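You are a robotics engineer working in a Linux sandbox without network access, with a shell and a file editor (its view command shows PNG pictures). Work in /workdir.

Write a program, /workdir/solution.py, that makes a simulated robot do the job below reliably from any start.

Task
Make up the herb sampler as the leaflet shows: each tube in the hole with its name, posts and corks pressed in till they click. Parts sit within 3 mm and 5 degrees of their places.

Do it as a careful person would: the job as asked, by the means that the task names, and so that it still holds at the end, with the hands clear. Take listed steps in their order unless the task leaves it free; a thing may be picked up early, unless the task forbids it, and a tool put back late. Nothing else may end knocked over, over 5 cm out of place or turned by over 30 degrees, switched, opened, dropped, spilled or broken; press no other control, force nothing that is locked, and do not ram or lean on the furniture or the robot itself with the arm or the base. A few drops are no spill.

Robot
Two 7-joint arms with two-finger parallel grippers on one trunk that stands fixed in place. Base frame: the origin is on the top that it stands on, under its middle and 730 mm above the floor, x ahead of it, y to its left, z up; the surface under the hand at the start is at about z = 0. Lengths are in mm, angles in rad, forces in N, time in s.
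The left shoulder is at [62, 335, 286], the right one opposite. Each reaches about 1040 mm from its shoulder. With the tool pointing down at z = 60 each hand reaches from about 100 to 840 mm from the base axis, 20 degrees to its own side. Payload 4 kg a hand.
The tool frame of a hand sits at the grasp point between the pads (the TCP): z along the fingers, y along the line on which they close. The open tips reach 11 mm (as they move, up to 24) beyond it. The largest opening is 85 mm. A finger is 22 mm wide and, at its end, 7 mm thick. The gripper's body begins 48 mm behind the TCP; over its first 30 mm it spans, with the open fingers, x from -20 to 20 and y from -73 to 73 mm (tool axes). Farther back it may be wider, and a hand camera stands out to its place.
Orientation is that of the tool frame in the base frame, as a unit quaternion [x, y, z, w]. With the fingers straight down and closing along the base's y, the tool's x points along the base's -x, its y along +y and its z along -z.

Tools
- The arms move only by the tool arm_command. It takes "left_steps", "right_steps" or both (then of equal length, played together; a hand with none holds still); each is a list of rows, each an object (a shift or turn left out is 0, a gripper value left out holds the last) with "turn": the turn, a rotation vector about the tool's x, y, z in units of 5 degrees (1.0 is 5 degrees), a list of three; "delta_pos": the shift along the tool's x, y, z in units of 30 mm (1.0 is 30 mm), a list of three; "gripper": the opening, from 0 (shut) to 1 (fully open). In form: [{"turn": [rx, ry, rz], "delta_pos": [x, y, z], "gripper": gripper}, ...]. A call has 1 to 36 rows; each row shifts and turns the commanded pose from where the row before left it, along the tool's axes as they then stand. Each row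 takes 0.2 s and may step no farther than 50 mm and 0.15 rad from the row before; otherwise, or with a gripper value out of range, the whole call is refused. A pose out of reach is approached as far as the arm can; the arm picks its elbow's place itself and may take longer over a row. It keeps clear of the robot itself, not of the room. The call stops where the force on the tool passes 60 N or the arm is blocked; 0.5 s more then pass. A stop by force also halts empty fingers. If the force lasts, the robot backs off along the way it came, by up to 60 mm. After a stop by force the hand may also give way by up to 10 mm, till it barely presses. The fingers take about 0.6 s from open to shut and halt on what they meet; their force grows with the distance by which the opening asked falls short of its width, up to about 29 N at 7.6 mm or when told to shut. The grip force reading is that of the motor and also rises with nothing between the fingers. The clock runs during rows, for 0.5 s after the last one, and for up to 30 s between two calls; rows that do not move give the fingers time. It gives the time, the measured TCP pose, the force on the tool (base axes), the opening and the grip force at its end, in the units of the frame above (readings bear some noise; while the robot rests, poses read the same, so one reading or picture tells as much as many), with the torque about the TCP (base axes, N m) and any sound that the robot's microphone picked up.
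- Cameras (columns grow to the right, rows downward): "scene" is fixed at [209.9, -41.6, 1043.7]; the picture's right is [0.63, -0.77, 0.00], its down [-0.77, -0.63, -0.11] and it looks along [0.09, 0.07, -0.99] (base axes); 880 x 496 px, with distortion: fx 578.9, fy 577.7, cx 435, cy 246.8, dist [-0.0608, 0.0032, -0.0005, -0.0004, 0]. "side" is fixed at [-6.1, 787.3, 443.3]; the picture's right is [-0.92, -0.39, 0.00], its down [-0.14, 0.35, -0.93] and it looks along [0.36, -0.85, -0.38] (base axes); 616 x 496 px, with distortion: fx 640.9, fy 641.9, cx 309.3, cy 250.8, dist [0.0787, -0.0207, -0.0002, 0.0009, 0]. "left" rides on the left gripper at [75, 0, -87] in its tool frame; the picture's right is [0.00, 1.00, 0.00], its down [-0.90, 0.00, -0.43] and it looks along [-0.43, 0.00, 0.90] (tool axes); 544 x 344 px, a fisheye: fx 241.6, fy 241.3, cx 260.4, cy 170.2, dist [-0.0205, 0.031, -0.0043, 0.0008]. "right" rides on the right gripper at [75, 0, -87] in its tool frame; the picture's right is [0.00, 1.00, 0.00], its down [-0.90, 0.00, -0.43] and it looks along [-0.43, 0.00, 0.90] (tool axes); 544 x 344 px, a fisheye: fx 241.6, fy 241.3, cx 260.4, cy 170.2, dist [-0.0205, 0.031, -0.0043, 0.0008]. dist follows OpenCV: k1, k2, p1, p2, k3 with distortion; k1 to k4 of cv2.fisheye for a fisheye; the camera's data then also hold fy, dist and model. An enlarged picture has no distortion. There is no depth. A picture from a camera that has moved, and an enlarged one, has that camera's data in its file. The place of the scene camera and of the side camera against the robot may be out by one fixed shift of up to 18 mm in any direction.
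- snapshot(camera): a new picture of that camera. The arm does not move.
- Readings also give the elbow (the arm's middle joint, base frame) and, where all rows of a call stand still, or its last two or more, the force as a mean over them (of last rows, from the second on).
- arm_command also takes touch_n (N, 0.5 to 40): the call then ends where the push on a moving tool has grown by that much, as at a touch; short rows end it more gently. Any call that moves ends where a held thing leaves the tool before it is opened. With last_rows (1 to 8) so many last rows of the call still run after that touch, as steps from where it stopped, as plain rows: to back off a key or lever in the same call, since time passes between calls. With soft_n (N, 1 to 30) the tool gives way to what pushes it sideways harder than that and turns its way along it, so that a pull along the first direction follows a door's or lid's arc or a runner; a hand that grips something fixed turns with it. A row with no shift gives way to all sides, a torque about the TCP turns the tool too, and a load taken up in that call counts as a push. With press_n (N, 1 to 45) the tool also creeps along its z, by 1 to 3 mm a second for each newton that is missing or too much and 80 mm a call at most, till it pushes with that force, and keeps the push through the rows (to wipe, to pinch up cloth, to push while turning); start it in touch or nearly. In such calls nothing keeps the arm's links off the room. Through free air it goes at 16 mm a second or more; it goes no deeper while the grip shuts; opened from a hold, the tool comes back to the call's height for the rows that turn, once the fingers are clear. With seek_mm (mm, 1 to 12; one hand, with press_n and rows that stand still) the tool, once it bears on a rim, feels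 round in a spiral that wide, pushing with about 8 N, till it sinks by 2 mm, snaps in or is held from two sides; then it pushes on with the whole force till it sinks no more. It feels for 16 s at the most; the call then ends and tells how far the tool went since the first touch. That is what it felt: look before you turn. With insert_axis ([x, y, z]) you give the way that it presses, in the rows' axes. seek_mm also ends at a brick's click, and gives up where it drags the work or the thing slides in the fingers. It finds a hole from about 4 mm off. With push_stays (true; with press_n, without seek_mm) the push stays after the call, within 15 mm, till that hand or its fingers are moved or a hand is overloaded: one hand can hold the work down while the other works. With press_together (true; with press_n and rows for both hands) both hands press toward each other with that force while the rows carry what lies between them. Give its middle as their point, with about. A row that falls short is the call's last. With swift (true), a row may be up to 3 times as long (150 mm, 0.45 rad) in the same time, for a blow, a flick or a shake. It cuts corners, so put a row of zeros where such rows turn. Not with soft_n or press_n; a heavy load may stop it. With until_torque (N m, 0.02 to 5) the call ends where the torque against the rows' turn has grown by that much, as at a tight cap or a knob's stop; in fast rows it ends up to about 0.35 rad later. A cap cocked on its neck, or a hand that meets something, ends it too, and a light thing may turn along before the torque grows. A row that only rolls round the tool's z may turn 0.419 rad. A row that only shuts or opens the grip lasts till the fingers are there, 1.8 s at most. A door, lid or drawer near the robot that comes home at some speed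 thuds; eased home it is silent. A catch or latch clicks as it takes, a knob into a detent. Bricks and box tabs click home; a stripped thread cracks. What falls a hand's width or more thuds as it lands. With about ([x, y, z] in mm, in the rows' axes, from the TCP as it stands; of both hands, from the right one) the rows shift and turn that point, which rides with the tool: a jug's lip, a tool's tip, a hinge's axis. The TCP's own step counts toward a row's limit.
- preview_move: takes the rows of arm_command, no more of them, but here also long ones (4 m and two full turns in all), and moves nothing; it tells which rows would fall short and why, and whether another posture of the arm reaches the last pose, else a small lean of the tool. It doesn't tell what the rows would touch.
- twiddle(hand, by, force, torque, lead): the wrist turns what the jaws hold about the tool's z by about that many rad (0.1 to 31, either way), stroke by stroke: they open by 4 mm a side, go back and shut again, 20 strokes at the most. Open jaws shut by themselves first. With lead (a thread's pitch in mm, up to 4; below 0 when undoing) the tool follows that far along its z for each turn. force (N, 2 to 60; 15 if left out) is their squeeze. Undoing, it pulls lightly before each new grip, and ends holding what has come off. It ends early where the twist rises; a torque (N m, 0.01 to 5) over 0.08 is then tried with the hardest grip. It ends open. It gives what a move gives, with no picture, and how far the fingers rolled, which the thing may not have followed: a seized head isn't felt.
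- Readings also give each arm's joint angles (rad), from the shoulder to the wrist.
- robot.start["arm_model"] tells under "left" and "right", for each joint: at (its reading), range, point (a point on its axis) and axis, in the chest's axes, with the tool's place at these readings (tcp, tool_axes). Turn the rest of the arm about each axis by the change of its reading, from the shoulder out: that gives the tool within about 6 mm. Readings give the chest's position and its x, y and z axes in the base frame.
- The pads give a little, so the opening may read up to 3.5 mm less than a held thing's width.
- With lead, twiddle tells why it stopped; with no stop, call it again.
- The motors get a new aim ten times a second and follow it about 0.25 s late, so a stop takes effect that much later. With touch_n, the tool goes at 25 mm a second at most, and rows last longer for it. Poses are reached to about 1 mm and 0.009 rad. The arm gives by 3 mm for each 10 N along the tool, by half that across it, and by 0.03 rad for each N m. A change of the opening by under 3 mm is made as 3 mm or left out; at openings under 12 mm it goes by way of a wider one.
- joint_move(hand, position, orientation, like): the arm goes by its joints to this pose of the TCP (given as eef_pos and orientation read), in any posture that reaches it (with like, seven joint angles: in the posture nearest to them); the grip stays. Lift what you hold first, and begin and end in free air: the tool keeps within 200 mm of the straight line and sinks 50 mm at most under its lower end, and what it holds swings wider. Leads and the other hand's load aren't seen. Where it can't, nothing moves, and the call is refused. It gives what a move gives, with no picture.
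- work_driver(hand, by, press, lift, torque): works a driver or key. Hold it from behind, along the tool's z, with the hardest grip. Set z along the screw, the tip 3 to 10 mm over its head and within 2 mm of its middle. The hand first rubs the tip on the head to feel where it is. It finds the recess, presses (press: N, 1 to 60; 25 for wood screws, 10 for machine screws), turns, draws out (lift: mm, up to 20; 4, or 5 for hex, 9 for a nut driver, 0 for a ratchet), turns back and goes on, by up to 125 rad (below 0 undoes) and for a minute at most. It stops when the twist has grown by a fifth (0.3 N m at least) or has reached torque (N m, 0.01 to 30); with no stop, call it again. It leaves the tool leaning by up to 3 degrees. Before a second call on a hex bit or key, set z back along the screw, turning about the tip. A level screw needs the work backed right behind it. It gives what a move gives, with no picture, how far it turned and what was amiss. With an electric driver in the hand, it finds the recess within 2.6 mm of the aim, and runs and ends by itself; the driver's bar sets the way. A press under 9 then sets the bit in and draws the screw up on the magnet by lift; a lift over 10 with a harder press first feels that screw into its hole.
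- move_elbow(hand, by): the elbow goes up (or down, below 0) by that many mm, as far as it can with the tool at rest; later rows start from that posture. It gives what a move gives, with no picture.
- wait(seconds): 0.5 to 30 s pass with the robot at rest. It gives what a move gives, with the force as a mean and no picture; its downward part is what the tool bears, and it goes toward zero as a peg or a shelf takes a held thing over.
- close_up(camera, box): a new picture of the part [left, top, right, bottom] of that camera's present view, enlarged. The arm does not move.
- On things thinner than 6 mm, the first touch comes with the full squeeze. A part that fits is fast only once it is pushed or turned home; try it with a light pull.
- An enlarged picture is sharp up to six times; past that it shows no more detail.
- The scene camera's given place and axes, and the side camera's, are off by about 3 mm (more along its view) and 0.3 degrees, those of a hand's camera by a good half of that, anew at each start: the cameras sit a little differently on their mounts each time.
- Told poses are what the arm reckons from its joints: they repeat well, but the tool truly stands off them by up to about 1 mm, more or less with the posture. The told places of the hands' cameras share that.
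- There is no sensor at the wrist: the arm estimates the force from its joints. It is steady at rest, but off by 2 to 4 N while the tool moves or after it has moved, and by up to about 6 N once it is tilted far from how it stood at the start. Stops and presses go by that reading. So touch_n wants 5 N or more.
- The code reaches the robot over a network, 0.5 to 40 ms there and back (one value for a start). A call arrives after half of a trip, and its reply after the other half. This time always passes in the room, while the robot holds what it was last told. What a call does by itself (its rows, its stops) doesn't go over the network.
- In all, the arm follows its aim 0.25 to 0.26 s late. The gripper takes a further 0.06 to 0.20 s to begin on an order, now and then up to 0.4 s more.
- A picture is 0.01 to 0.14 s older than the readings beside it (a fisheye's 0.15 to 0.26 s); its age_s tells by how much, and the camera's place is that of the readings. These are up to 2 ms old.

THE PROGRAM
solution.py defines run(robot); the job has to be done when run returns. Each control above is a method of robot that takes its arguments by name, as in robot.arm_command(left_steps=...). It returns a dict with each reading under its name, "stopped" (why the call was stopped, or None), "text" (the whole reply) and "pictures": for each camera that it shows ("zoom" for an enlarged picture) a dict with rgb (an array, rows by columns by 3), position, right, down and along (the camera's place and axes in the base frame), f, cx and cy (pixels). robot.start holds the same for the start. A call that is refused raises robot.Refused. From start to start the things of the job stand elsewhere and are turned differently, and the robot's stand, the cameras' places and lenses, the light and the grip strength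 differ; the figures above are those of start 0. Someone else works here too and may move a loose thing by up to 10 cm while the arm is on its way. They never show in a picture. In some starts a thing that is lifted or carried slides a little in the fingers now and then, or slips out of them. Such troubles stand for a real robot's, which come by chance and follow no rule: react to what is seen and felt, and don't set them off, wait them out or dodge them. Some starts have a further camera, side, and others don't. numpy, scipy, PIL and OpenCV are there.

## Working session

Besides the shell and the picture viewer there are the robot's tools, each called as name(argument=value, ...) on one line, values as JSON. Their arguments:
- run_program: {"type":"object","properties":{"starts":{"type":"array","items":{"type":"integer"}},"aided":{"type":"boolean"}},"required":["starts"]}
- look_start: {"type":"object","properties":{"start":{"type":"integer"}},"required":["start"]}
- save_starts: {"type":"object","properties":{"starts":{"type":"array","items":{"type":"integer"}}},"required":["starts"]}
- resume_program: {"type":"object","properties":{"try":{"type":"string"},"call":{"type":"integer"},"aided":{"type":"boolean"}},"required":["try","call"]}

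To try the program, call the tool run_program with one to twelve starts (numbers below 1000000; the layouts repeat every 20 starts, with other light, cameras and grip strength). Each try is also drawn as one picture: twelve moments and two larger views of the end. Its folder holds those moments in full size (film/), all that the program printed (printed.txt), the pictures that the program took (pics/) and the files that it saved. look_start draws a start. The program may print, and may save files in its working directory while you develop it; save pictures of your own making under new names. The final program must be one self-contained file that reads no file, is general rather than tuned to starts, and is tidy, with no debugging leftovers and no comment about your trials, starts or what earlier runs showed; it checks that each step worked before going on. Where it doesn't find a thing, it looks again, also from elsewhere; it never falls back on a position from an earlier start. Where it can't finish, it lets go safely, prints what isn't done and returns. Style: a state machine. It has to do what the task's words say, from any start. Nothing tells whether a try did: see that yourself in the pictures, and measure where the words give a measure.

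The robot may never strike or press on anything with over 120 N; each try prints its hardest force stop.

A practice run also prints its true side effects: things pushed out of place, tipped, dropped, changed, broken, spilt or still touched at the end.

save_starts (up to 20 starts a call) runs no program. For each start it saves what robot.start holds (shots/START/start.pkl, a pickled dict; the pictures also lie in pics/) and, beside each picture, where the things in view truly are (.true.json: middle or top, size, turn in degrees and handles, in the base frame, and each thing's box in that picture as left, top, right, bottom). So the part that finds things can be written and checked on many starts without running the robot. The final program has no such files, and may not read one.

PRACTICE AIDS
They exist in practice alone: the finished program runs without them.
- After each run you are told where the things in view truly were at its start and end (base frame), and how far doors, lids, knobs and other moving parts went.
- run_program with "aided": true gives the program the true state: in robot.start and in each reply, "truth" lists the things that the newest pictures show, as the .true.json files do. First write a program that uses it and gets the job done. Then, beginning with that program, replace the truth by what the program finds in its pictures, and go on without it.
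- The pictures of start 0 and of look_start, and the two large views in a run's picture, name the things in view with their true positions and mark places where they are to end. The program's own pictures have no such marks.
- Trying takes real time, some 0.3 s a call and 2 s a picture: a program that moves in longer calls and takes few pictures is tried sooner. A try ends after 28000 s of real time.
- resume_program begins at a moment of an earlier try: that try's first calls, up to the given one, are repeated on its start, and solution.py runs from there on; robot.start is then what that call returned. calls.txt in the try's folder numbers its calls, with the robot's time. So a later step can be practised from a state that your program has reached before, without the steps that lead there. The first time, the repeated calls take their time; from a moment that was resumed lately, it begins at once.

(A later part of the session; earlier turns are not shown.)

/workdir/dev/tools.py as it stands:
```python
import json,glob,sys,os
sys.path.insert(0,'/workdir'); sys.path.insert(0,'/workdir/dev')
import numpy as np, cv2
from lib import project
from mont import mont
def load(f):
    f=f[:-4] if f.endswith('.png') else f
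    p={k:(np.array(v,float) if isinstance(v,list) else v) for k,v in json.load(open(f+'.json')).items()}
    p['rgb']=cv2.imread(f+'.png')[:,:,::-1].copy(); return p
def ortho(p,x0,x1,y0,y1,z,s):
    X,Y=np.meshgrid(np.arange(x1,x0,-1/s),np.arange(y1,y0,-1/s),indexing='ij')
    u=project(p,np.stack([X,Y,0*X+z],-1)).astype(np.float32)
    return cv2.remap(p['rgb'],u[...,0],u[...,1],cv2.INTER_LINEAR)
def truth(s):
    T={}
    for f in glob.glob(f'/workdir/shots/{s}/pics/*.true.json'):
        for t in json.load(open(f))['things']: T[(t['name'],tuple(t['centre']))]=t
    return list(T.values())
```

```bash
cd /workdir; cat src/c_arm.py
```

```text
# ---------------------------------------------------------------- arms

FULL_OPENING = 85.0
ROW_SHIFT, ROW_TURN, MOST_ROWS = 45.0, 0.14, 36
HIGH_UP, LINK_RADIUS, ELBOW_RADIUS = 330.0, 80.0, 72.0


class NoWay(Trouble):
    """An arm can't get where it was sent; nothing has been touched."""


class Dropped(Trouble):
    """The held part has left the fingers."""

    def __init__(self, thing):
        super().__init__(f'a {thing.shape.name} slipped out of the fingers')
        self.thing = thing


def tool_axes(yaw, tilt=0.0):
    """The tool with its camera toward the heading yaw + 180 and its wrist leaning toward yaw."""
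    return leaning(yaw, tilt) @ np.diag([-1.0, 1.0, -1.0])


def tool_angles(R):
    yaw = azimuth(R[:, 1]) - 90
    return yaw, np.degrees(np.arctan2(-R[:, 2] @ heading(yaw), -R[2, 2]))


def fingertip(opening):
    """How far the fingertips reach beyond the TCP."""
    return np.sqrt(57.15 ** 2 - (opening / 2 - 5.9) ** 2) - 32.85


def hand_balls(opening):
    """Fingers, body, camera and wrist as balls (x, y, z, radius) in the tool's axes."""
    y, tip = opening / 2, fingertip(opening)
    side = [(x, y + 3.5, tip - back, 3.5) for x in (-8.5, 0, 8.5) for back in (2.5, 9, 16, 23, 30)]
    for sign in (-1, 1):
        side += [(4 * sign, y + 10.5, tip - back, 3.5) for back in (11, 17, 24, 31)]
        side += [(11 * sign, y + 8, tip - 45, 9), (5 * sign, y + 23, tip - 52, 11),
                 (11 * sign, y / 2 + 10, tip / 2 - 61, 9)]
    side += [(0, y / 2 + 42, tip / 2 - 64, 15), (0, 55, -80, 17), (0, 20, -72, 24),
             (48, 24, -175, 33)]
    middle = [(81, 0, -100, 27), (55, 0, -125, 20)] + [(0, 0, -z, 48) for z in range(112, 320, 33)]
    return np.vstack([side, np.array(side) * [1, -1, 1, 1], middle])


def carried(balls, places, axes):
    """The balls for each of many tool poses."""
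    centres = places[:, None] + balls[:, :3] @ axes.transpose(0, 2, 1)
    return np.dstack([centres, np.tile(balls[:, 3], (len(places), 1))])


def stacked(poses):
    return np.array([pose.p for pose in poses]), np.array([pose.R for pose in poses])


def in_steps(poses, step=ROW_SHIFT):
    """The way on from the first pose through the others, in steps that one row can take."""
    path = []
    for here, there in zip(poses, poses[1:]):
        turn, shift = rotation_vector(there.R @ here.R.T), there.p - here.p
        count = max(1, int(np.ceil(max(norm(shift) / step, norm(turn) / ROW_TURN))))
        path += [here.moved(k / count * shift, k / count * turn) for k in range(1, count + 1)]
    return path


def plumb_line(start, end):
    """The poses after one pose on the way up or down to another."""
    count = int(np.ceil((norm(end.p - start.p) - 1) / 40))
    return [Pose(p, end.R) for p in np.linspace(start.p, end.p, count + 1)[1:]]


class Chain:
    """The joints of one arm."""
    UPPER, FORE, WRIST = 420.8, 314.4, 309.5

    def __init__(self, model, chest):
        self.model, self.chest, self.limits = model, chest, np.array(model['range'])
        points, axes, tool = self.forward(np.zeros(7))
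        self.signs = np.sign(axes[:, 1:].sum(1))
        self.shoulder = np.r_[points[0, :2], points[1, 2]]
        self.stretched = tool.R

    def forward(self, joints):
        """A point on each joint's axis, these axes, and the tool's pose."""
        model, moved, points, axes = self.model, Pose(self.chest), [], []
        for angle, point, axis in zip(joints - model['at'], model['point'], model['axis']):
            points.append(moved.world(point))
            axes.append(moved.R @ axis)
            moved = moved @ Pose(point, rotation(angle * unit(axis))) @ Pose(-np.array(point))
        tool = moved @ Pose(model['tcp'], np.array(model['tool_axes']).T)
        return np.array(points), np.array(axes), tool

    def elbows_along(self, joints, poses):
        """Where the elbow goes while the joints follow tool poses with the least motion."""
        points, axes, tool = self.forward(joints)
        elbows = []
        for pose in poses:
            slopes = np.c_[np.cross(axes, tool.p - points), axes].T
            gap = np.r_[pose.p - tool.p, rotation_vector(pose.R @ tool.R.T)]
            joints = joints + np.linalg.pinv(slopes) @ gap
            points, axes, tool = self.forward(joints)
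            elbows.append(points[3])
        return np.array(elbows)

    def postures(self, places, axes):
        """For each tool pose the joint angles with the elbow at its highest, and that elbow."""
        wrists = places - self.WRIST * axes[:, :, 2]
        span, chord = norm(wrists - self.shoulder)[:, None], unit(wrists - self.shoulder)
        hinge = unit(np.cross(UP, chord))
        along = np.clip((span ** 2 + self.UPPER ** 2 - self.FORE ** 2) / (2 * span * self.UPPER),
                        -1, 1)
        upper = along * chord + np.sqrt(1 - along ** 2) * np.cross(chord, hinge)
        elbows = self.shoulder + self.UPPER * upper
        fore = unit(wrists - elbows)
        first, second = (np.stack([np.cross(hinge, z), hinge, z], -1) for z in (upper, fore))
        shoulder = self.euler(first, (upper * chord)[:, :2].sum(1))
        bend = np.arccos(np.clip((upper * fore).sum(1), -1, 1))
        wrist = self.euler(second.swapaxes(1, 2) @ axes @ self.stretched.T, 1)
        return np.c_[shoulder, bend, wrist] * self.signs, elbows

    @staticmethod
    def euler(M, sense):
        """Turns about z, y and z again that make up M, the middle one of the given sense."""
        sign = np.where(sense < 0, -1, 1)
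        return np.stack([np.arctan2(sign * M[..., 1, 2], sign * M[..., 0, 2]),
                         sign * np.arccos(np.clip(M[..., 2, 2], -1, 1)),
                         np.arctan2(sign * M[..., 2, 1], -sign * M[..., 2, 0])], -1)

    def lean(self, joints):
        """How far the upper arm leans toward the hand in postures."""
        return joints[:, 1] * self.signs[1]

    def leeway(self, joints):
        """How far postures are from the joints' ends and from the arm's dead points."""
        ends = np.minimum(joints - self.limits[:, 0], self.limits[:, 1] - joints).min(1)
        return np.min([ends, abs(joints[:, 3]) - 0.4, abs(joints[:, 5]) - 0.2], axis=0)

    def link_balls(self, elbows, places, axes):
        """The upper arm and the forearm as balls, for each of many tool poses."""
        share, wrists = np.linspace(0, 1, 5)[:, None, None], places - self.WRIST * axes[:, :, 2]
        centres = np.vstack([elbows + 0.6 * share[1:] * (self.shoulder - elbows),
                             elbows + share * (wrists - elbows)]).swapaxes(0, 1)
        return np.dstack([centres, np.full(centres.shape[:2], LINK_RADIUS)])


class Room:
    """Where everything is, and what the arms have to keep clear of."""
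    FAR_WALL, RIGHT_WALL = 410.0, 680.0     # from the board's middle
    MAST = np.array([(-0.19 * z, 0, z, 35 if z < 750 else 90) for z in range(50, 850, 90)])

    def __init__(self):
        self.things, self.arms, self.board, self.base = [], [], None, None
        self.clicked = False

    def all(self, shape):
        return [thing for thing in self.things if thing.shape is shape]

    def rivals(self, shape):
        """The things in whose place a part of a shape can't be."""
        return [thing for thing in self.things
                if (shape, thing.shape) not in ((TUBE, CUP), (RAIL, POST))]

    def rack(self):
        return [self.base] + [thing for thing in self.things if thing.seat is not None]

    def move_rack(self, pose):
        level = Pose([*pose.p[:2], self.base.pose.p[2]], leaning(azimuth(pose.R[:, 0])))
        for thing in self.rack()[1:]:
            thing.pose = level @ self.base.pose.inverse() @ thing.pose
        self.base.pose = level

    def seat(self, shape, number):
        """Where a part is to end."""
        x, z = SEATS[shape][number]
        return self.base.pose @ Pose([x, 0, z])

    def free_seats(self, shape, but=None):
        taken = {thing.seat for thing in self.all(shape) if thing is not but}
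        numbers = [number for number in range(len(SEATS[shape])) if number not in taken]
        if shape is CORK:
            return [tube.seat for tube in self.all(TUBE) if tube.done and tube.seat in numbers]
        return numbers

    def inside(self, points):
        """How far points lie within the board's edges, seen from above."""
        return (BOARD.half - abs(self.board.pose.local(points)))[..., :2].min(-1)

    def clearance(self, balls, skip=()):
        """The least gap between each set of balls and the loose things, 40 mm at most."""
        centres, radii = balls[..., :3], balls[..., 3]
        gaps = np.full(radii.shape, 40.0)
        for thing in self.things:
            if thing not in skip:
                near = norm(centres - thing.pose.p) - radii < thing.shape.size + 40
                gaps[near] = np.minimum(gaps[near], thing.distance(centres[near]) - radii[near])
        return gaps.min(-1)

    def fixed_clearance(self, balls, arm):
        """The same for the table, the board, the walls, the mast and the other arm."""
        centres = balls[..., :3]
        gaps = centres[..., 2]
        if self.board:
            x, y, _ = np.moveaxis(self.board.pose.local(centres), -1, 0)
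            gaps = np.min([gaps, self.board.distance(centres), x + self.RIGHT_WALL,
                           y + self.FAR_WALL], axis=0)
        for ball in np.vstack([self.MAST] + [a.bulk for a in self.arms if a is not arm]):
            gaps = np.minimum(gaps, norm(centres - ball[:3]) - ball[3])
        return (gaps - balls[..., 3]).min(-1)


class Arm:
    """One arm with its gripper and camera."""

    def __init__(self, robot, name, room):
        self.robot, self.name, self.room = robot, name, room
        self.chain = Chain(robot.start['arm_model'][name], robot.start['chest position'])
        self.load = None        # the held part, its pose in the tool's axes
        self.load_width = 0.0
        self.shunned = []       # tool poses that did not work
        self.read(robot.start)
        self.stay()
        self.lens = robot.start['pictures'][name]
        self.lens_pose = self.pose
        self.mount_error = Pose()
        self.rest = np.array([380, np.copysign(460, self.chain.shoulder[1]), 300])

    def read(self, reply):
        def value(key):
            return np.array(reply[f'{self.name}_{key}'], float)
        self.pose = Pose(value('eef_pos'), Rotation.from_quat(value('orientation')).as_matrix())
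        self.joints, self.elbow = value('joint angles'), value('elbow')
        self.opening = float(value('gripper_width'))
        self.room.clicked |= any(text.startswith('heard') and ('snap' in text or 'click' in text)
                                 for text in reply.get('text', '').splitlines())

    def balls(self, pose=None):
        return carried(hand_balls(self.opening), *stacked([pose or self.pose]))[0]

    def stay(self):
        """Note the room that the arm takes up while the other one works."""
        spine = self.pose.world([(0, 0, -z) for z in (30, 130, 220, Chain.WRIST)])
        self.bulk = np.vstack([np.c_[spine, [95, 115, 80, 70]],
                               self.chain.link_balls(self.elbow[None], *stacked([self.pose]))[0]])

    # -- moving

    def check(self, reply):
        """Take in the reply to a move; tells why the move was stopped, if it was."""
        self.read(reply)
        stopped = reply['stopped'] or ''
        if self.load and ('left the tool' in stopped or self.opening < self.load_width - 5):
            lost, self.load = self.load, None
            raise Dropped(lost.at(self.pose @ lost.pose))
        if 'passed its limit' in stopped or 'blocked' in stopped:
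            raise Trouble(f'the {self.name} arm ran into something')
        return stopped

    def command(self, rows, **options):
        return self.check(self.robot.arm_command(**{f'{self.name}_steps': rows}, **options))

    def rows(self, path):
        return [{'delta_pos': (here.local(there.p) / 30).tolist(),
                 'turn': (np.degrees(rotation_vector(here.R.T @ there.R)) / 5).tolist()}
                for here, there in zip([self.pose] + path, path)]

    def elbow_fits(self, elbows):
        return self.room.fixed_clearance(np.c_[elbows, [ELBOW_RADIUS] * len(elbows)][:, None],
                                         self) > 0

    def checked_rows(self, poses, step):
        """The rows through poses, unless they lead down and bring the elbow to a wall."""
        path = in_steps([self.pose, *poses], step)
        if path[-1].p[2] < self.pose.p[2] - 5 and not self.elbow_fits(
                self.chain.elbows_along(self.joints, path)).all():
            self.shunned.append(path[-1])
            raise NoWay(f'there is no room for the {self.name} elbow')
        return self.rows(path)

    def move(self, *poses, opening=None):
        """Straight from pose to pose, through free air."""
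        rows = self.checked_rows(poses, ROW_SHIFT)
        if opening is not None:
            rows[0]['gripper'] = opening / FULL_OPENING
        for first in range(0, len(rows), MOST_ROWS):
            stopped = self.command(rows[first:first + MOST_ROWS])
            if stopped:
                raise Trouble(f'the {self.name} arm stopped: {stopped}')
        if self.pose.apart(poses[-1])[0] > 3:
            self.command(self.rows(in_steps([self.pose, poses[-1]]))[:MOST_ROWS])

    def rise(self, height):
        self.move(self.pose.moved(height * UP))

    def feel(self, goal, force, step):
        """Slowly toward a pose; tells whether the tool met something on the way."""
        step = max(step, norm(goal.p - self.pose.p) / (MOST_ROWS - 1))
        return bool(self.command(self.checked_rows([goal], step), touch_n=force))

    def push(self, goal, force):
        """Down to a pose and on against what is there, till the push has grown to a force.
        Returns how far above the pose the tool ends."""
        self.feel(goal.moved(-(3 + 0.45 * force) * UP), force, 1.4)
        return self.pose.p[2] - goal.p[2]

    def grip(self, opening):
        self.command([{'gripper': opening / FULL_OPENING}])

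    def posture_at(self, pose):
        return self.chain.postures(*stacked([pose]))[0][0]

    def swing(self, goal):
        """To a pose by the joints, into the posture that the plans count on."""
        try:
            self.check(self.robot.joint_move(
                hand=self.name, position=goal.p.tolist(), like=self.posture_at(goal).tolist(),
                orientation=Rotation.from_matrix(goal.R).as_quat().tolist()))
        except self.robot.Refused:
            return False
        return True

    def follow(self, path, opening=None):
        """Along closely spaced poses. Left to itself the elbow drifts aside, so the arm stops
        to raise it again. Tells whether it got to the end."""
        while path:
            places, axes = stacked([self.pose] + path)
            tops = self.chain.postures(places, axes)[1]
            if norm(tops[0] - self.elbow) > 50:
                by = tops[0, 2] - self.elbow[2] + 40
                self.check(self.robot.move_elbow(hand=self.name, by=by))
            elbows = self.chain.elbows_along(self.joints, path)
            fits = self.elbow_fits(elbows)
            if not fits[0]:
                return False
            count = max(1, np.argmin(np.r_[fits & (norm(elbows - tops[1:]) < 100), False]))
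            self.move(*path[:count], opening=opening)
            if not self.is_at(path[count - 1], 4):
                return False
            path = path[count:]
        return True

    def glide(self, goal, opening):
        """Up or down, level over whatever is in the way, and down; tells whether it got there."""
        for across in itertools.islice(self.paths(goal, max(opening or 0, self.opening)), 4):
            if self.can_follow(across + [goal]):
                if (self.follow(plumb_line(self.pose, across[0])) and
                        self.follow(across[1:], opening)):
                    self.follow(plumb_line(across[-1], goal))
                break
        return self.is_at(goal)

    def gets_to(self, goal, opening):
        return self.glide(goal, opening) or self.detour(goal) and self.glide(goal, opening)

    def travel(self, goal, opening=None):
        if not self.gets_to(goal, opening):
            self.shunned.append(goal)
            raise NoWay(f'the {self.name} arm did not get to {goal.p.round()}')

    def park(self):
        """Out of the way of the other arm and of the scene camera."""
        self.untwist()
        if norm(self.pose.p - self.rest) > 40:
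            self.travel(self.pick_yaw(self.rest))
            self.untwist()
        self.stay()

    def untwist(self):
        """Past a dead point the arm can come into a mirrored posture: swing it back."""
        if abs(self.posture_at(self.pose) - self.joints).max() > 1.8:
            self.detour(self.pick_yaw(self.rest))

    def is_at(self, goal, slack=1):
        gap, angle = self.pose.apart(goal)
        return gap < 5 * slack and angle < 3 * slack

    def can_follow(self, path):
        rows = self.rows(in_steps([self.pose] + path))
        try:
            reply = self.robot.preview_move(**{f'{self.name}_steps': rows[:MOST_ROWS]})
        except self.robot.Refused:
            return False
        return 'would fall short' not in reply['text']

    def detour(self, goal):
        """High up, then by the joints to above the goal; tells whether it got there."""
        start, above = (Pose([*pose.p[:2], max(pose.p[2], HIGH_UP)], pose.R)
                        for pose in (self.pose, goal))
        self.move(start)
        if self.swing(above):
            return True
        self.move(Pose(start.p, tool_axes(tool_angles(start.R)[0])))
        upright = Pose(above.p, tool_axes(tool_angles(goal.R)[0]))
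        return self.swing(upright) or self.swing(self.pick_yaw(self.rest)) and self.swing(upright)

    # -- planning

    def paths(self, goal, opening):
        """Clear level ways to above a pose. Those on which the upper arm leans back come last:
        it then passes the shoulder's dead point."""
        (yaw, tilt), (end_yaw, end_tilt) = tool_angles(self.pose.R), tool_angles(goal.R)
        short = wrap(end_yaw - yaw)
        level = max(self.pose.p[2], goal.p[2])
        heights = np.r_[level:max(level, HIGH_UP) + 1:25, level - 40:goal.p[2]:-40]
        worse = []
        for height, (turn, upright) in itertools.product(
                heights, ((short, False), (short, True), (short - np.copysign(360, short), True))):
            first = np.r_[self.pose.p[:2], height, yaw, tilt]
            last = np.r_[goal.p[:2], height, yaw + turn, end_tilt]
            stops = [first] + [np.r_[end[:4], 0] for end in (first, last) if upright] + [last]
            steps = [first]
            for a, b in zip(stops, stops[1:]):
                count = 1 + int(max(norm(b[:3] - a[:3]) / 42, norm(b[3:] - a[3:]) / 7.5))
                steps += list(np.linspace(a, b, count + 1)[1:])
            across = [Pose(step[:3], tool_axes(*step[3:])) for step in steps]
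            if self.is_clear(across, goal, opening):
                joints = self.chain.postures(*stacked([self.pose, *across, goal]))[0]
                leans = self.chain.lean(joints)
                if leans.min() > min(leans[0], leans[-1], 0.08) - 0.03:
                    yield across
                else:
                    worse.append(across)
        yield from worse

    def is_clear(self, across, goal, opening):
        up, down = plumb_line(self.pose, across[0]), plumb_line(across[-1], goal)
        between = [Pose((a.p + b.p) / 2, a.R) for a, b in zip(across, across[1:])]
        places, axes = stacked(up + across + down)
        joints, elbows = self.chain.postures(places, axes)
        joints[:, 6] = np.unwrap(np.r_[self.joints[6], joints[:, 6]])[1:]
        leeway, lean = self.chain.leeway(joints), self.chain.lean(joints)
        if (leeway.min() < min(leeway[0] - 0.02, 0.03) or leeway[-1] < 0 or
                lean.min() < min(lean[len(up)], lean[-1], 0) - 0.25):
            return False
        hand = hand_balls(opening)
        links = self.chain.link_balls(elbows, places, axes)
        balls = np.hstack([carried(hand, places, axes), links])
        if min(self.room.clearance(balls).min(), self.room.fixed_clearance(balls, self).min()) < 0:
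            return False
        balls = carried(np.vstack([hand, self.load.balls()]) if self.load else hand,
                        *stacked(across + between))
        return min(self.room.clearance(balls).min(),
                   self.room.fixed_clearance(balls, self).min()) > 14

    def costs(self, poses, opening, skip=(), back=None, lowest=0, least_gap=1.5):
        """How awkward each tool pose is, infinite where it can't be taken. The hand comes in
        along its fingers from a distance back, or else from above."""
        places, axes = stacked(poses)
        entries = places + (50 * UP if back is None else -back * axes[:, :, 2])
        stages = places, entries, entries * [1, 1, 0] + self.rest * UP
        joints, elbows = zip(*(self.chain.postures(stage, axes) for stage in stages))
        leeway = np.minimum(*map(self.chain.leeway, joints[:2]))
        ok = (leeway > 0.1) & (np.ptp([posture[:, 6] for posture in joints], axis=0) < 2)
        costs = np.full(len(poses), np.inf)
        if ok.any():
            links = np.hstack([self.chain.link_balls(elbow, stage, axes)[ok]
                               for elbow, stage in zip(elbows, stages)])
            *hand, overhead = (carried(hand_balls(opening), stage[ok], axes[ok])
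                               for stage in (0.6 * places + 0.4 * entries, *stages))
            gap = self.room.clearance(np.hstack(hand + [links]), skip)
            berth = self.room.fixed_clearance(np.hstack([links, overhead]), self)
            free = (gap > least_gap) & (berth > 20)
            free &= self.room.fixed_clearance(np.hstack(hand), self) > lowest
            costs[ok] = np.where(free, 3 * ramp(1 - gap / 12) + 10 * ramp(1 - berth / 90), np.inf)
        for pose in self.shunned:
            costs += 10 * (norm(places - pose.p) < 120) * (axes[:, :, 2] @ pose.axis > 0.93)
        across = -np.sign(self.rest[1]) * (places[:, 1] - 0.6 * Chain.WRIST * axes[:, 1, 2])
        backward = np.maximum(0.25 - self.chain.lean(joints[0]), 0)
        return costs + 15 * ramp(0.5 - leeway) + 1.2 * ramp(across / 100) + 4 * backward

    def effort(self, poses):
        """How far the joints have to go to each pose."""
        return norm(self.chain.postures(*stacked(poses))[0] - self.joints)

    def pick_yaw(self, place):
        """The handiest upright tool pose at a place."""
        poses = [Pose(place, tool_axes(yaw)) for yaw in range(0, 360, 15)]
        return poses[np.argmin(self.costs(poses, self.opening) + 0.2 * self.effort(poses))]

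    # -- looking

    def look(self, things=(), margin=10.0):
        """An enlarged picture of things and of margin mm around them, or else the whole view."""
        self.read(self.robot.wait(seconds=0.5))
        lens = View(self.lens, self.pose @ self.lens_pose.inverse())
        if len(things):
            points = np.vstack([thing.outline(lens.pose.p, 5)[0] for thing in things])
            picture = enlarged(self.robot, self.name, lens, points, margin)
        else:
            picture = self.robot.snapshot(camera=self.name)['pictures'][self.name]
        balls = self.balls()
        return View(picture, self.pose @ self.mount_error @ self.pose.inverse(),
                    balls[norm(balls[:, :3] - lens.pose.p) > 45])
```

```bash
cd /workdir; cat src/a_geometry.py; cat dev/ksim.py; cat dev/ks.sh; cat dev/build.sh
```

```text
"""Make up the herb sampler in the leaflet's order: posts, rail, tubes, corks.

The parts are found and measured by matching their outlines in enlarged pictures. A planner
picks the hand, the grasp and the way, and puts a part down to take it anew where one grasp
can't bring it into its place. The class Job at the end is the state machine.
Lengths are in mm; angles are in degrees unless they are joint angles or rotation vectors.
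"""
import itertools
from dataclasses import dataclass, replace

import cv2
import numpy as np
from scipy.optimize import least_squares, linear_sum_assignment
from scipy.spatial.transform import Rotation

X, Y, UP = np.eye(3)


class Trouble(Exception):
    """A step did not work."""


# ---------------------------------------------------------------- geometry

def norm(v):
    return np.linalg.norm(v, axis=-1)


def unit(v):
    v = np.asarray(v, float)
    return v / np.maximum(norm(v), 1e-9)[..., None]


def ramp(x):
    """A cost that sets in softly above zero."""
    return np.maximum(x, 0) ** 2


def rotation(vector):
    return cv2.Rodrigues(np.asarray(vector, float))[0]


def rotation_vector(R):
    return Rotation.from_matrix(R).as_rotvec()


def heading(yaw):
    return np.array([np.cos(np.radians(yaw)), np.sin(np.radians(yaw)), 0.0])


def azimuth(v):
    return np.degrees(np.arctan2(v[1], v[0]))


def wrap(angle):
    return (angle + 180) % 360 - 180


def leaning(yaw, pitch=0.0):
    """Axes whose z leans from the vertical toward the heading yaw."""
    return rotation(np.radians(yaw) * UP) @ rotation([0, np.radians(pitch), 0])


class Pose:
    """A place p with axes R."""

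    def __init__(self, p=(0, 0, 0), R=np.eye(3)):
        self.p, self.R = np.array(p, float), R

    def __matmul__(self, other):
        return Pose(self.world(other.p), self.R @ other.R)

    def world(self, points):
        return np.asarray(points) @ self.R.T + self.p

    def local(self, points):
        return (points - self.p) @ self.R

    def inverse(self):
        return Pose(-self.p @ self.R, self.R.T)

    def moved(self, shift, turn=(0, 0, 0)):
        """Shifted, and turned about its own place, in the outer axes."""
        return Pose(self.p + shift, rotation(turn) @ self.R)

    def apart(self, other):
        return norm(self.p - other.p), np.degrees(norm(rotation_vector(self.R.T @ other.R)))

    @property
    def axis(self):
        return self.R[:, 2]


# ---------------------------------------------------------------- shapes

def circle(centre, radius, step):
    """Points and tangents of a level circle."""
    angle = np.linspace(0, 2 * np.pi, 2 * max(5, round(np.pi * radius / step)), endpoint=False)
    out = np.c_[np.cos(angle), np.sin(angle), 0 * angle]
    return np.asarray(centre) + radius * out, np.c_[-out[:, 1], out[:, 0], out[:, 2]]


def line(a, b, step):
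    a, b = np.asarray(a, float), np.asarray(b, float)
    count = max(1, round(norm(b - a) / step))
    return a + np.outer((np.arange(count) + 0.5) / count, b - a), np.tile(unit(b - a), (count, 1))


def edge_rows(points, tangents, weight):
    """Outline samples as rows of place, tangent and weight."""
    return np.c_[points, tangents, np.broadcast_to(weight, len(points))]


class Turned:
    """A solid of revolution: its profile of (radius, height) from bottom to top, and circles
    (radius, height) that show on its top."""

    def __init__(self, name, profile, marks=()):
        self.name, self.profile, self.marks = name, np.array(profile, float), marks
        self.radius, self.top = self.profile.max(0)
        self.size = np.hypot(self.radius, self.top)
        self.sides = np.diff(self.profile, axis=0)
        self.normals = unit(self.sides[:, ::-1] * [1, -1])
        heights = np.linspace(-1, 1, 2 + int(self.top / 4)) * (self.top - 5)
        self.balls = np.c_[np.outer(heights, UP), self.radius_at(heights)]

    def height(self, pitch):
        """How high its middle is when it rests with its axis leaning by pitch."""
        return (self.profile @ [abs(np.sin(np.radians(pitch))), -np.cos(np.radians(pitch))]).max()

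    def radius_at(self, z):
        return np.interp(z, self.profile[:, 1], self.profile[:, 0], left=-1, right=-1)

    def distance(self, points):
        r, z = np.hypot(points[..., 0], points[..., 1]), points[..., 2]
        offset = np.stack([r, z], -1)[..., None, :] - self.profile[:-1]
        share = np.clip((offset * self.sides).sum(-1) / (self.sides ** 2).sum(-1), 0, 1)
        gap = norm(offset - share[..., None] * self.sides).min(-1)
        return np.where(r < self.radius_at(z), -gap, gap)

    def flanks(self, eye, low, high, step):
        """The two lines along which the eye grazes the side between two profile points."""
        nr, nz = unit([high[1] - low[1], low[0] - high[0]])
        cosine = (nr * low[0] + nz * (low[1] - eye[2])) / (nr * norm(eye[:2]) + 1e-9)
        for sign in (-1, 1) if abs(cosine) < 1 else ():
            out = heading(azimuth(eye) + sign * np.degrees(np.arccos(cosine)))
            yield line(low[0] * out + low[1] * UP, high[0] * out + high[1] * UP, step)

    def outline(self, eye, step):
        rows = [edge_rows(*circle(z * UP, r, step), 0.7) for r, z in self.marks]
        for k, (r, z) in enumerate(self.profile[1:-1]):
            points, tangents = circle(z * UP, r, step)
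            sight = unit(eye - points)
            sight = np.c_[(sight[:, :2] * points[:, :2]).sum(1) / r, sight[:, 2]]
            below, above = (sight @ self.normals[k:k + 2].T > 0).T
            crease = 0.5 * (1 - self.normals[k] @ self.normals[k + 1])
            rows.append(edge_rows(points, tangents, (below ^ above) + crease * (below & above)))
        for low, high in zip(self.profile, self.profile[1:]):
            if high[1] - low[1] > 2:
                rows += [edge_rows(*flank, 1) for flank in self.flanks(eye, low, high, step)]
        rows = np.vstack(rows)
        rows = rows[rows[:, 6] > 0]
        rays = rows[:, :3] + np.geomspace(0.7, 2 * self.size, 14)[:, None, None] * unit(
            eye - rows[:, :3])
        inside = np.hypot(rays[..., 0], rays[..., 1]) < self.radius_at(rays[..., 2]) - 0.1
        return rows[~inside.any(0)]


class Tube(Turned):
    """A glass tube; what shows best is its coloured band and the herbs in it."""
    BAND, BAND_RADIUS, HERBS, HERB_RADIUS = (17.0, 37.0), 12.7, 37.3, 10.8
    CORE = np.vstack([circle(z * UP, 6, 4)[0] for z in (-15, 0, 15, 25, 35)])

    def __init__(self):
        super().__init__('tube', [(0, -57.5), (12.5, -57.5), (12.5, 57.5), (0, 57.5)])

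    def outline(self, eye, step):
        r, band, rows = self.radius, self.BAND_RADIUS, []
        for radius, z, weight, all_round in (
                (band, self.BAND[0], 1, False), (band, self.BAND[1], 1, False),
                (self.HERB_RADIUS, self.HERBS, 1, eye[2] > self.HERBS),
                (r, self.top, 0.4, True), (r, -self.top, 0.3, False)):
            points, tangents = circle(z * UP, radius, step)
            front = ((eye - points)[:, :2] * points[:, :2]).sum(1) > 0
            rows.append(edge_rows(points, tangents, weight)[front | all_round])
        levels = (-self.top, *self.BAND, self.top)
        for low, high, radius, weight in zip(levels, levels[1:], (r, band, r), (0.4, 1, 0.4)):
            rows += [edge_rows(*flank, weight)
                     for flank in self.flanks(eye, (radius, low), (radius, high), step)]
        return np.vstack(rows)

    def colour_spots(self, eye):
        """Places on the band that face the eye."""
        return np.array([self.radius * heading(azimuth(eye) + turn) + z * UP
                         for turn in range(-50, 51, 10)
                         for z in np.linspace(self.BAND[0] + 3, self.BAND[1] - 3, 5)])


class Plate:
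    """A flat box, with circles (x, y, height over the top, radius) that show on it."""

    def __init__(self, name, size, marks=(), corner=0.0):
        self.name, self.half, self.marks, self.corner = name, np.array(size) / 2, marks, corner
        self.radius, self.top, self.size = self.half[1], self.half[2], norm(self.half)
        ball = max(self.top, self.radius / 5)
        spread = [np.linspace(ball - h, h - ball, 1 + int(h / ball)) for h in self.half[:2]]
        self.balls = np.array([(x, y, 0, ball) for x, y in itertools.product(*spread)])

    def height(self, pitch):
        return self.half @ abs(leaning(0, pitch)[2])

    def distance(self, points):
        out = np.abs(points) - self.half
        return norm(np.maximum(out, 0)) + np.minimum(out.max(-1), 0)

    def outline(self, eye, step):
        top = np.copysign(self.top, eye[2]) * UP
        rows = [edge_rows(*circle(top + place, r, min(step, r / 2)), 1) for *place, r in self.marks]
        for k, sign in itertools.product((0, 1), (-1, 1)):
            middle = sign * self.half[k] * np.eye(3)[k]
            reach = (self.half[1 - k] - self.corner) * np.eye(3)[1 - k]
            points, tangents = line(middle - reach, middle + reach, 1.5 * step)
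            shows = sign * eye[k] - self.half[k] > 0.1 * abs(eye[2])
            rows.append(edge_rows(points + top, tangents, 0.5 if shows else 1))
            if shows:
                rows.append(edge_rows(points - top, tangents, 0.5))
        return np.vstack(rows)


TUBE_HOLES = (-84, -42, 0, 42, 84)
POST_HOLES = (-118, 118)
LABEL_ROW = -24
CUP_PLACES = ((200, 0), (260, 0), (200, 70), (260, 70), (320, 70))
RING_PLACES = ((-200, -70), (-260, -70))
BOARD = Plate('board', (720, 240, 10), [(*place, 28, 19.5) for place in CUP_PLACES] +
              [(*place, 10, r) for place in RING_PLACES for r in (5.75, 11.5)])
BASE = Plate('base', (270, 64, 22),
             [(x, 0, 0, 13.3) for x in TUBE_HOLES] + [(x, 0, 0, 5.2) for x in POST_HOLES], 4)
RAIL = Plate('rail', (270, 42, 12),
             [(x, 0, 0, 13.3) for x in TUBE_HOLES] + [(x, 0, 0, 5.7) for x in POST_HOLES], 4)
LEAFLET = Plate('leaflet', (420, 300, 2))
POST = Turned('post', [(0, -35), (3.8, -35), (5, -33.8), (5, -24), (9, -24), (9, 24), (5, 24),
                       (5, 33.8), (3.8, 35), (0, 35)])
CORK = Turned('cork', [(0, -13), (8.2, -13), (10, -11), (10, -0.5), (13.94, -0.5), (13.94, 11),
                       (12.5, 13), (0, 13)])
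TUBE = Tube()
CUP = Turned('cup', [(0, -14), (19.5, -14), (19.5, 14), (0, 14)], [(13.5, 14)])
RING = Turned('ring', [(0, -5), (11.5, -5), (11.5, 5), (0, 5)], [(5.75, 5)])
BOARD_TOP = 2 * BOARD.top

# The parts in the leaflet's order, with their middles (x, z) in the axes of the base.
SEATS = {POST: [(x, 35.0) for x in POST_HOLES], RAIL: [(0, 65.0)],
         TUBE: [(x, 57.0) for x in TUBE_HOLES], CORK: [(x, 115.5) for x in TUBE_HOLES]}


@dataclass(eq=False)
class Thing:
    shape: object
    pose: Pose
    score: float = 0.0          # how well its outline matched when last seen
    hues: object = 0.0          # of a tube: how much its colour speaks against each label
    herb: int = None            # of a tube: the number of the label that it belongs to
    top_known: bool = True      # of a post: whether its axis is known to point to its top
    seat: int = None            # the number of the place in the rack where it is
    done: bool = False
    former: tuple = ()          # the poses from which it has been taken up

    def at(self, pose):
        return replace(self, pose=pose)

    @property
    def lengthwise(self):
        return self.pose.R[:, 0] if self.shape is RAIL else self.pose.axis

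    @property
    def is_fallen(self):
        return self.shape in (TUBE, RAIL) and self.pose.axis[2] < 0.999

    def is_end_on(self, eye):
        """Whether it has fallen and is seen from its end, where a tube is just a round thing."""
        return self.is_fallen and abs(unit(eye - self.pose.p) @ self.lengthwise) > 0.94

    def distance(self, points):
        return self.shape.distance(self.pose.local(points))

    def balls(self):
        return np.c_[self.pose.world(self.shape.balls[:, :3]), self.shape.balls[:, 3]]

    def outline(self, eye, step):
        rows = self.shape.outline(self.pose.local(eye), step)
        return self.pose.world(rows[:, :3]), rows[:, 3:6] @ self.pose.R.T, rows[:, 6]
# kinematic dry run of the planner: python3 dev/ksim.py first last [v]
import os; os.environ['OMP_NUM_THREADS']=os.environ['OPENBLAS_NUM_THREADS']='1'
exec(open('/workdir/dev/dv.py').read())
cv2.setNumThreads(1)
class Sim:
    class Refused(Exception): pass
    def __init__(s,S):
        s.start=S; s.ch={h:Chain(S['arm_model'][h],S['chest position']) for h in('left','right')}
        s.q={h:np.array(S[h+'_joint angles'],float) for h in s.ch}; s.w={h:85. for h in s.ch}; s.worst=(99,); s.job=None; s.n=0; s.jm=0; s.t=0
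        s.start={**S,**s.reply()}
    def reply(s):
        r={'stopped':None,'text':''}
        for h,c in s.ch.items():
            P,A,T=c.forward(s.q[h]); r.update({h+'_eef_pos':T.p,h+'_orientation':Rotation.from_matrix(T.R).as_quat(),h+'_joint angles':s.q[h],h+'_elbow':P[3],h+'_gripper_width':s.w[h]})
        return r
    def solve(s,h,q,pose,n=4):
        c=s.ch[h]; lo,hi=c.limits.T+[[.05],[-.05]]
        for _ in range(n):
            P,A,T=c.forward(q); J=np.c_[np.cross(A,T.p-P),A*300].T; g=np.r_[pose.p-T.p,300*rotation_vector(pose.R@T.R.T)]
            if norm(g)<.3: break
            d=J.T@np.linalg.solve(J@J.T+25*np.eye(6),g); out=(q+d<lo)|(q+d>hi)
            if out.any():
                d0=(np.clip(q+d,lo,hi)-q)*out; J2=J*~out; d=d0+J2.T@np.linalg.solve(J2@J2.T+25*np.eye(6),g-J@d0)
            q=np.clip(q+d*min(1,.4/max(abs(d).max(),1e-9)),lo,hi)
        return q,max(c.forward(q)[2].apart(pose)*np.array([1,2]))
    def note(s,h,q):
        room=s.job.room
        if room.board:
            arm=[a for a in room.arms if a.name==h][0]; P,A,T=s.ch[h].forward(q)
            b=s.ch[h].link_balls(P[3][None],*stacked([T])); b[...,3]=60
            g=min(room.fixed_clearance(b,arm)[0],room.clearance(b)[0])
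            if g<s.worst[0]: s.worst=(round(g),h,T.p.round(),np.round(tool_angles(T.R)),P[3].round())
    def play(s,k,note):
        h='left' if 'left_steps' in k else 'right'; q=s.q[h]; pose=s.ch[h].forward(q)[2]; bad=False
        for r in k[h+'_steps']:
            if 'gripper' in r and note: s.w[h]=85*r['gripper']
            pose=pose@Pose(30*np.array(r.get('delta_pos',[0,0,0])),rotation(np.radians(5)*np.array(r.get('turn',[0,0,0.]))))
            q,e=s.solve(h,q,pose); bad|=e>3
            if note: s.note(h,q); s.t+=.2
        return h,q,bad
    def arm_command(s,**k):
        h,q,bad=s.play(k,True); s.q[h]=q; s.n+=1; s.t+=.5; return s.reply()
    def preview_move(s,**k): return {'text':'would fall short' if s.play(k,False)[2] else ''}
    def wait(s,seconds): return s.reply()
    def move_elbow(s,hand,by):
        c,q=s.ch[hand],s.q[hand]; lo,hi=c.limits.T+[[.08],[-.08]]; pose=c.forward(q)[2]; z0=c.forward(q)[0][3][2]
        for _ in range(40):
            P,A,T=c.forward(q); n=np.linalg.svd(np.c_[np.cross(A,T.p-P),A*300].T)[2][-1]*.05
            z,q2=max(((c.forward(q+k*n)[0][3][2],q+k*n) for k in(1,-1)),key=lambda x:x[0])
            if z<P[3][2]+.3 or (q2<lo).any() and (q2-q)[q2<lo].min()<0 or (q2>hi).any() and (q2-q)[q2>hi].max()>0 or z>z0+by: break
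            q=s.solve(hand,q2,pose)[0]; s.note(hand,q)
        s.q[hand]=q; s.t+=1; s.n+=1; return s.reply()
    def joint_move(s,hand,position,orientation,like):
        q,e=s.solve(hand,np.clip(like,*s.ch[hand].limits.T),Pose(position,Rotation.from_quat(orientation).as_matrix()),15)
        if e>1: raise s.Refused('no way')
        s.q[hand]=q; s.jm+=1; s.t+=8; s.n+=1; return s.reply()
def layout(seed):
    rng=np.random.default_rng(seed); T={}
    for t in truth(seed%20): T[(t['name'],tuple(np.round(t['centre'],-1)))]=t
    things=[from_truth(t) for t in T.values()]
    room=Room(); room.board=[t for t in things if t.shape is BOARD][0]; room.base=[t for t in things if t.shape is BASE][0]
    room.things=[room.base]+[t for t in things if t.shape not in(BOARD,BASE)]+[Thing(shape,room.board.pose@Pose([*p,BOARD.top+shape.top])) for shape,ps in((CUP,CUP_PLACES),(RING,RING_PLACES)) for p in ps]
    for i,t in enumerate(room.all(TUBE)): t.herb=i
    for t in room.all(POST): t.top_known=False
    if seed>=20:
        for t in room.all(POST)+room.all(CORK):
            for _ in range(200):
                p=t.pose.p+np.r_[rng.uniform(-70,70,2),0]; pitch=90 if t.shape is POST else rng.choice([0,0,0,0,90,180])
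                p[2]=t.shape.height(pitch)+10*(room.inside(p)>0); n=t.at(Pose(p,leaning(rng.uniform(0,360),pitch)))
                if room.clearance(n.balls()[None],[t])[0]>14 and abs(room.inside(p))>18 and p[0]>200: t.pose=n.pose; break
    return room,rng
class Dry(Job):
    def set_up(s):
        r=s.lay; s.park_both(); s.room.board,s.room.base,s.room.things=r.board,r.base,r.things
        for arm in s.room.arms:
            s.use(arm)
            for yaw in (0, np.copysign(90, arm.rest[1]), 180): arm.travel(Pose(r.base.pose.p + [30, 0, 160], tool_axes(yaw)), FULL_OPENING)
        return s.choose
    def survey(s): s.park_both(); return s.choose
    def name_tubes(s): pass
    def nudge(s):
        t=s.plan.thing; print('  nudge',t.shape.name,t.pose.p.round(),s.plan.tool.p.round(),s.plan.nudge.round()); t.pose=t.pose.moved(s.plan.nudge-6*unit(s.plan.nudge)); return Job.nudge(s)
    def recognise(s,v,t): return replace(t,score=1)
    def measure_load(s): pass
    def aim(s): return s.placing.target
    def check_seat(s,*a): pass
    def set_down(s): s.aside+=1; return Job.set_down(s)
    def heard_click(s): c,s.click=s.click,False; return c
    def press(s): s.click=s.part.top_known or s.rng.random()<.5; return Job.press(s)
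    def grasp(s):
        if V: print('  grasp %.1f'%s.plan.cost,s.plan.arm.name,s.plan.thing.shape.name,s.plan.tool.p.round(),np.round(tool_angles(s.plan.tool.R)))
        s.robot.width=HANDLING[s.plan.thing.shape].width; s.costs.append(s.plan.cost); a=s.plan.arm; s.mir+=abs(a.posture_at(a.pose)-a.joints).max()>1.8; return Job.grasp(s)
Arm.look=lambda s,*a:None
def _push(s,goal,force): s.feel(goal,force,4); return 0
Arm.push=_push
def _grip(s,o): s.command([{'gripper':(o or s.robot.width)/85}]) if o or True else 0
Arm.grip=_grip
def rack_seen(view,room,*a,**k): return replace(room.base,score=1)
find_rack=rack_seen
_ic,_gl,_cf,_fo=Arm.is_clear,Arm.glide,Arm.can_follow,Arm.follow
WHY=[]
def is_clear(self,across,goal,opening):
    r=_ic(self,across,goal,opening)
    if V and not r:
        up, down = plumb_line(self.pose, across[0]), plumb_line(across[-1], goal)
        places, axes = stacked(up + across + down); joints, elbows = self.chain.postures(places, axes); room=self.chain.leeway(joints)
        roll=np.unwrap(np.r_[self.joints[6], joints[:, 6]]); lean=joints[:, 1] * self.chain.signs[1]
        L=self.chain.link_balls(elbows, places,axes); H=carried(hand_balls(opening), places, axes)
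        w='room' if room[len(up):].min()<.03 else 'roll' if abs(roll[1+len(up):]).max()>3 else 'lean' if lean.min() < min(lean[len(up)], lean[-1], 0) - 0.25 else 'Lth' if self.room.clearance(L).min()<0 else 'Lfix' if self.room.fixed_clearance(L,self).min()<0 else 'Hth' if self.room.clearance(H).min()<0 else 'Hfix' if self.room.fixed_clearance(H,self).min()<0 else '14'
        WHY.append('%d%s'%(across[0].p[2],w))
    return r
def can_follow(s,p): r=_cf(s,p); WHY.append('%dCF%d'%(p[0].p[2],r)); return r
def follow(s,*a): r=_fo(s,*a); WHY.append('F%d'%r); return r
def glide(s,g,o):
    WHY.clear(); p=s.pose; q=s.joints; r=_gl(s,g,o)
    if V and not r: print('   glide',s.name,p.p.round(),np.round(tool_angles(p.R)),q.round(1),'->',g.p.round(),np.round(tool_angles(g.R)),s.chain.postures(*stacked([g]))[0][0].round(1),' '.join(WHY))
    return r
Arm.is_clear,Arm.glide,Arm.can_follow,Arm.follow=is_clear,glide,can_follow,follow
V=len(sys.argv)>3; MOST_TROUBLES=8; MOST_ROUNDS=70
S=pickle.load(open('/workdir/shots/1/start.pkl','rb'))
for seed in (range(int(sys.argv[1]),int(sys.argv[2])) if __name__=='__main__' else ()):
    R=Sim(S); J=R.job=Dry(R); J.lay,J.rng=layout(seed); J.click=False; J.aside=0; J.mir=0; J.costs=[]; t0=time.time()
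    J.run(); print('==',seed,'troubles',J.troubles,'mir',J.mir,'aside',J.aside,'jm',R.jm,'t %.0f'%R.t,'cpu %.0f'%(time.time()-t0),'maxcost %.0f'%max(J.costs+[0]),'worst',*R.worst,flush=True)
#!/bin/bash
cd /workdir; m=$(( ($1+$2)/2 )); python3 -u dev/ksim.py $1 $m > /tmp/k0.txt 2>&1 & python3 -u dev/ksim.py $m $2 > /tmp/k1.txt 2>&1; wait; cat /tmp/k0.txt /tmp/k1.txt | grep -v "Not done: [15] of [15] \(rail\|tube\|cork\)" | cut -c1-110 | uniq
#!/bin/bash
cd /workdir; if [ "$1" = final ]; then cat src/[a-z]_*.py > solution.py; else cat src/[a-z]_*.py dev/debug.py > solution.py; fi; python3 -m py_compile solution.py && (python3 -m pyflakes solution.py 2>/dev/null; wc -l solution.py)
```

```bash
cd /workdir; ls; ls runs 2>/dev/null | tail -5; ls -d */066* 2>/dev/null | head -20; cat dev/dv.py | head -40
```

```text
__pycache__
dev
mont.py
pics
runs
shots
solution.py
src
start0
tab.py
066_start1115
066_start1116
066_start1117
066_start1118
066_start1119
runs/066_start1109
runs/066_start1111
runs/066_start1112
runs/066_start1113
runs/066_start1114
runs/066_start1115
runs/066_start1116
runs/066_start1117
runs/066_start1118
runs/066_start1119
import sys,glob,time,json,os,pickle
sys.path.insert(0,'/workdir'); sys.path.insert(0,'/workdir/dev')
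from tools import load,truth,mont
for f in sorted(glob.glob('/workdir/src/[a-z]_*.py')): exec(compile(open(f).read(),f,'exec'))
np.set_printoptions(precision=2,suppress=True,linewidth=200)
def overlay(view,things,s=1,crop=None,step=1.5,blockers=NO_BALLS,col=(255,0,0),im=None):
    if im is None: im=cv2.resize(view.rgb[:,:,::-1],None,fx=s,fy=s,interpolation=cv2.INTER_CUBIC)
    for t in things:
        P,T,w=t.outline(view.pose.p,step); ok=view.shows(P,blockers)
        for u,ww in zip((view.project(P[ok])+.5)*s-.5,w[ok]): cv2.circle(im,(int(u[0]*16),int(u[1]*16)),12,col if ww>.6 else (0,160,0),-1,cv2.LINE_AA,4)
    if crop:
        u=view.project(things[0].pose.p)*s; r=crop/view.pixel(things[0].pose.p)*s
        im=cv2.getRectSubPix(im,(int(2*r),int(2*r)),(float(u[0]),float(u[1])))
    return im
def desc(t):
    a=t.pose.axis; return '%s %s tilt %.1f az %.1f sc %.2f'%(t.shape.name,t.pose.p,np.degrees(np.arccos(np.clip(a[2],-1,1))),azimuth(a if isinstance(t.shape,Turned) else t.pose.R[:,0]),t.score)
def from_truth(t):
    n=t['name']; c=np.array(t['centre'],float); yaw=t['yaw']
    if 'board' in n: return Thing(BOARD,Pose([*c[:2],5],leaning(90)))
    if 'base' in n: return Thing(BASE,Pose(c,leaning(yaw)))
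    if 'rail' in n: return Thing(RAIL,Pose(c,leaning(yaw)))
    if 'leaflet' in n: return Thing(LEAFLET,Pose(c-26*heading(yaw+90),leaning(yaw+90,-62)@leaning(90)))
    if 'tube' in n: return Thing(TUBE,Pose([*c[:2],67.5]))
    if 'post' in n: return Thing(POST,Pose(c,leaning(yaw+90,90)))
    if 'cork' in n: return Thing(CORK,Pose(c,leaning(yaw-90,t['tilt'])))
def data(d):
    D=pickle.load(open(f'/workdir/runs/{d}/data.pkl','rb')); D['things']=[from_truth(t) for t in D['truth']]; return D
def hview(l,err=Pose()):
    T=Pose(*l['tool']); b=carried(hand_balls(l['opening']),*stacked([T]))[0]
    return View(l['picture'],T@err@T.inverse(),b[norm(b[:,:3]-l['picture']['position'])>45])
I3=np.eye(3)
def calib(D,hand,n=3):
    base=[t for t in D['things'] if t.shape is BASE][0]; T=[];S=[]
    for l in [l for l in D['looks'] if l['tag']=='cal' and l['hand']==hand][:n]:
        v=hview(l); t=fit([v],base,freedoms(4*I3,.3*I3),8); T.append(Pose(*l['tool'])); S.append(t.pose)
    return mount_error(T,S)
def resid(v,t,reach=1.0,step=.7):
    P,T,w=t.outline(v.pose.p,step); ok=v.shows(P); P,T,w=P[ok],T[ok],w[ok]; px=v.pixel(t.pose.p)
    n,o,s=v.edges_near(P,T,reach/px); k=np.argmax(s*np.exp(-(o*px/reach)**2),1); i=np.arange(len(P))
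    J=np.stack([((v.project(P+.01*a)-v.project(P))*n).sum(1)*100 for a in t.pose.R.T],1)
```

```bash
cd /workdir; ls runs/066_start1117 runs/066_start1117/film; ls runs/066_start1117/pics | tail -8; cat runs/066_start1117/printed.txt; tail -30 runs/066_start1117/calls.txt | cut -c1-200
```

```text
runs/066_start1117:
calls.txt
film
film.png
pics
printed.txt
solution.py

runs/066_start1117/film:
00_0s.png
01_67s.png
02_121s.png
03_236s.png
04_432s.png
05_562s.png
06_669s.png
07_874s.png
08_1024s.png
09_1208s.png
10_1253s.png
11_1453s.png
996_zoom.json
996_zoom.png
997_zoom.json
997_zoom.png
998_zoom.json
998_zoom.png
999_zoom.json
999_zoom.png
grasp: a post slipped out of the fingers
approach: the post is not where it was
choose: there is no way to grasp a post
choose: there is no way to grasp a post
choose: there is no way to grasp a post
choose: there is no way to grasp a post
choose: there is no way to grasp a post
choose: there is no way to grasp a post
choose: there is no way to grasp a post
choose: there is no way to grasp a post
choose: there is no way to grasp a post
choose: there is no way to grasp a post
approach: the post is not where it was
choose: there is no way to grasp a post
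choose: there is no way to grasp a post
choose: there is no way to grasp a post
choose: there is no way to grasp a post
approach: the post is not where it was
Not done: 1 of 2 posts not in place.
Not done: 1 of 1 rails not in place.
Not done: 5 of 5 tubes not in place.
Not done: 5 of 5 corks not in place.
1081 1418.4 s arm_command
1082 1419.5 s wait
1083 1419.5 s close_up
1084 1420.2 s preview_move
1085 1421.1 s move_elbow
1086 1425.0 s arm_command
1087 1425.1 s preview_move
1088 1427.6 s arm_command
1089 1428.6 s wait
1090 1428.6 s close_up
1091 1429.5 s preview_move
1092 1432.6 s arm_command
1093 1433.6 s wait
1094 1433.7 s close_up
1095 1434.5 s preview_move
1096 1436.5 s arm_command
1097 1437.2 s arm_command
1098 1438.2 s wait
1099 1438.3 s close_up
1100 1439.1 s preview_move
1101 1442.0 s arm_command
1102 1443.0 s wait
1103 1443.1 s close_up
1104 1443.8 s preview_move
1105 1446.2 s arm_command
1106 1447.2 s wait
1107 1447.2 s close_up
1108 1448.0 s preview_move
1109 1449.4 s move_elbow
1110 1452.5 s arm_command
```

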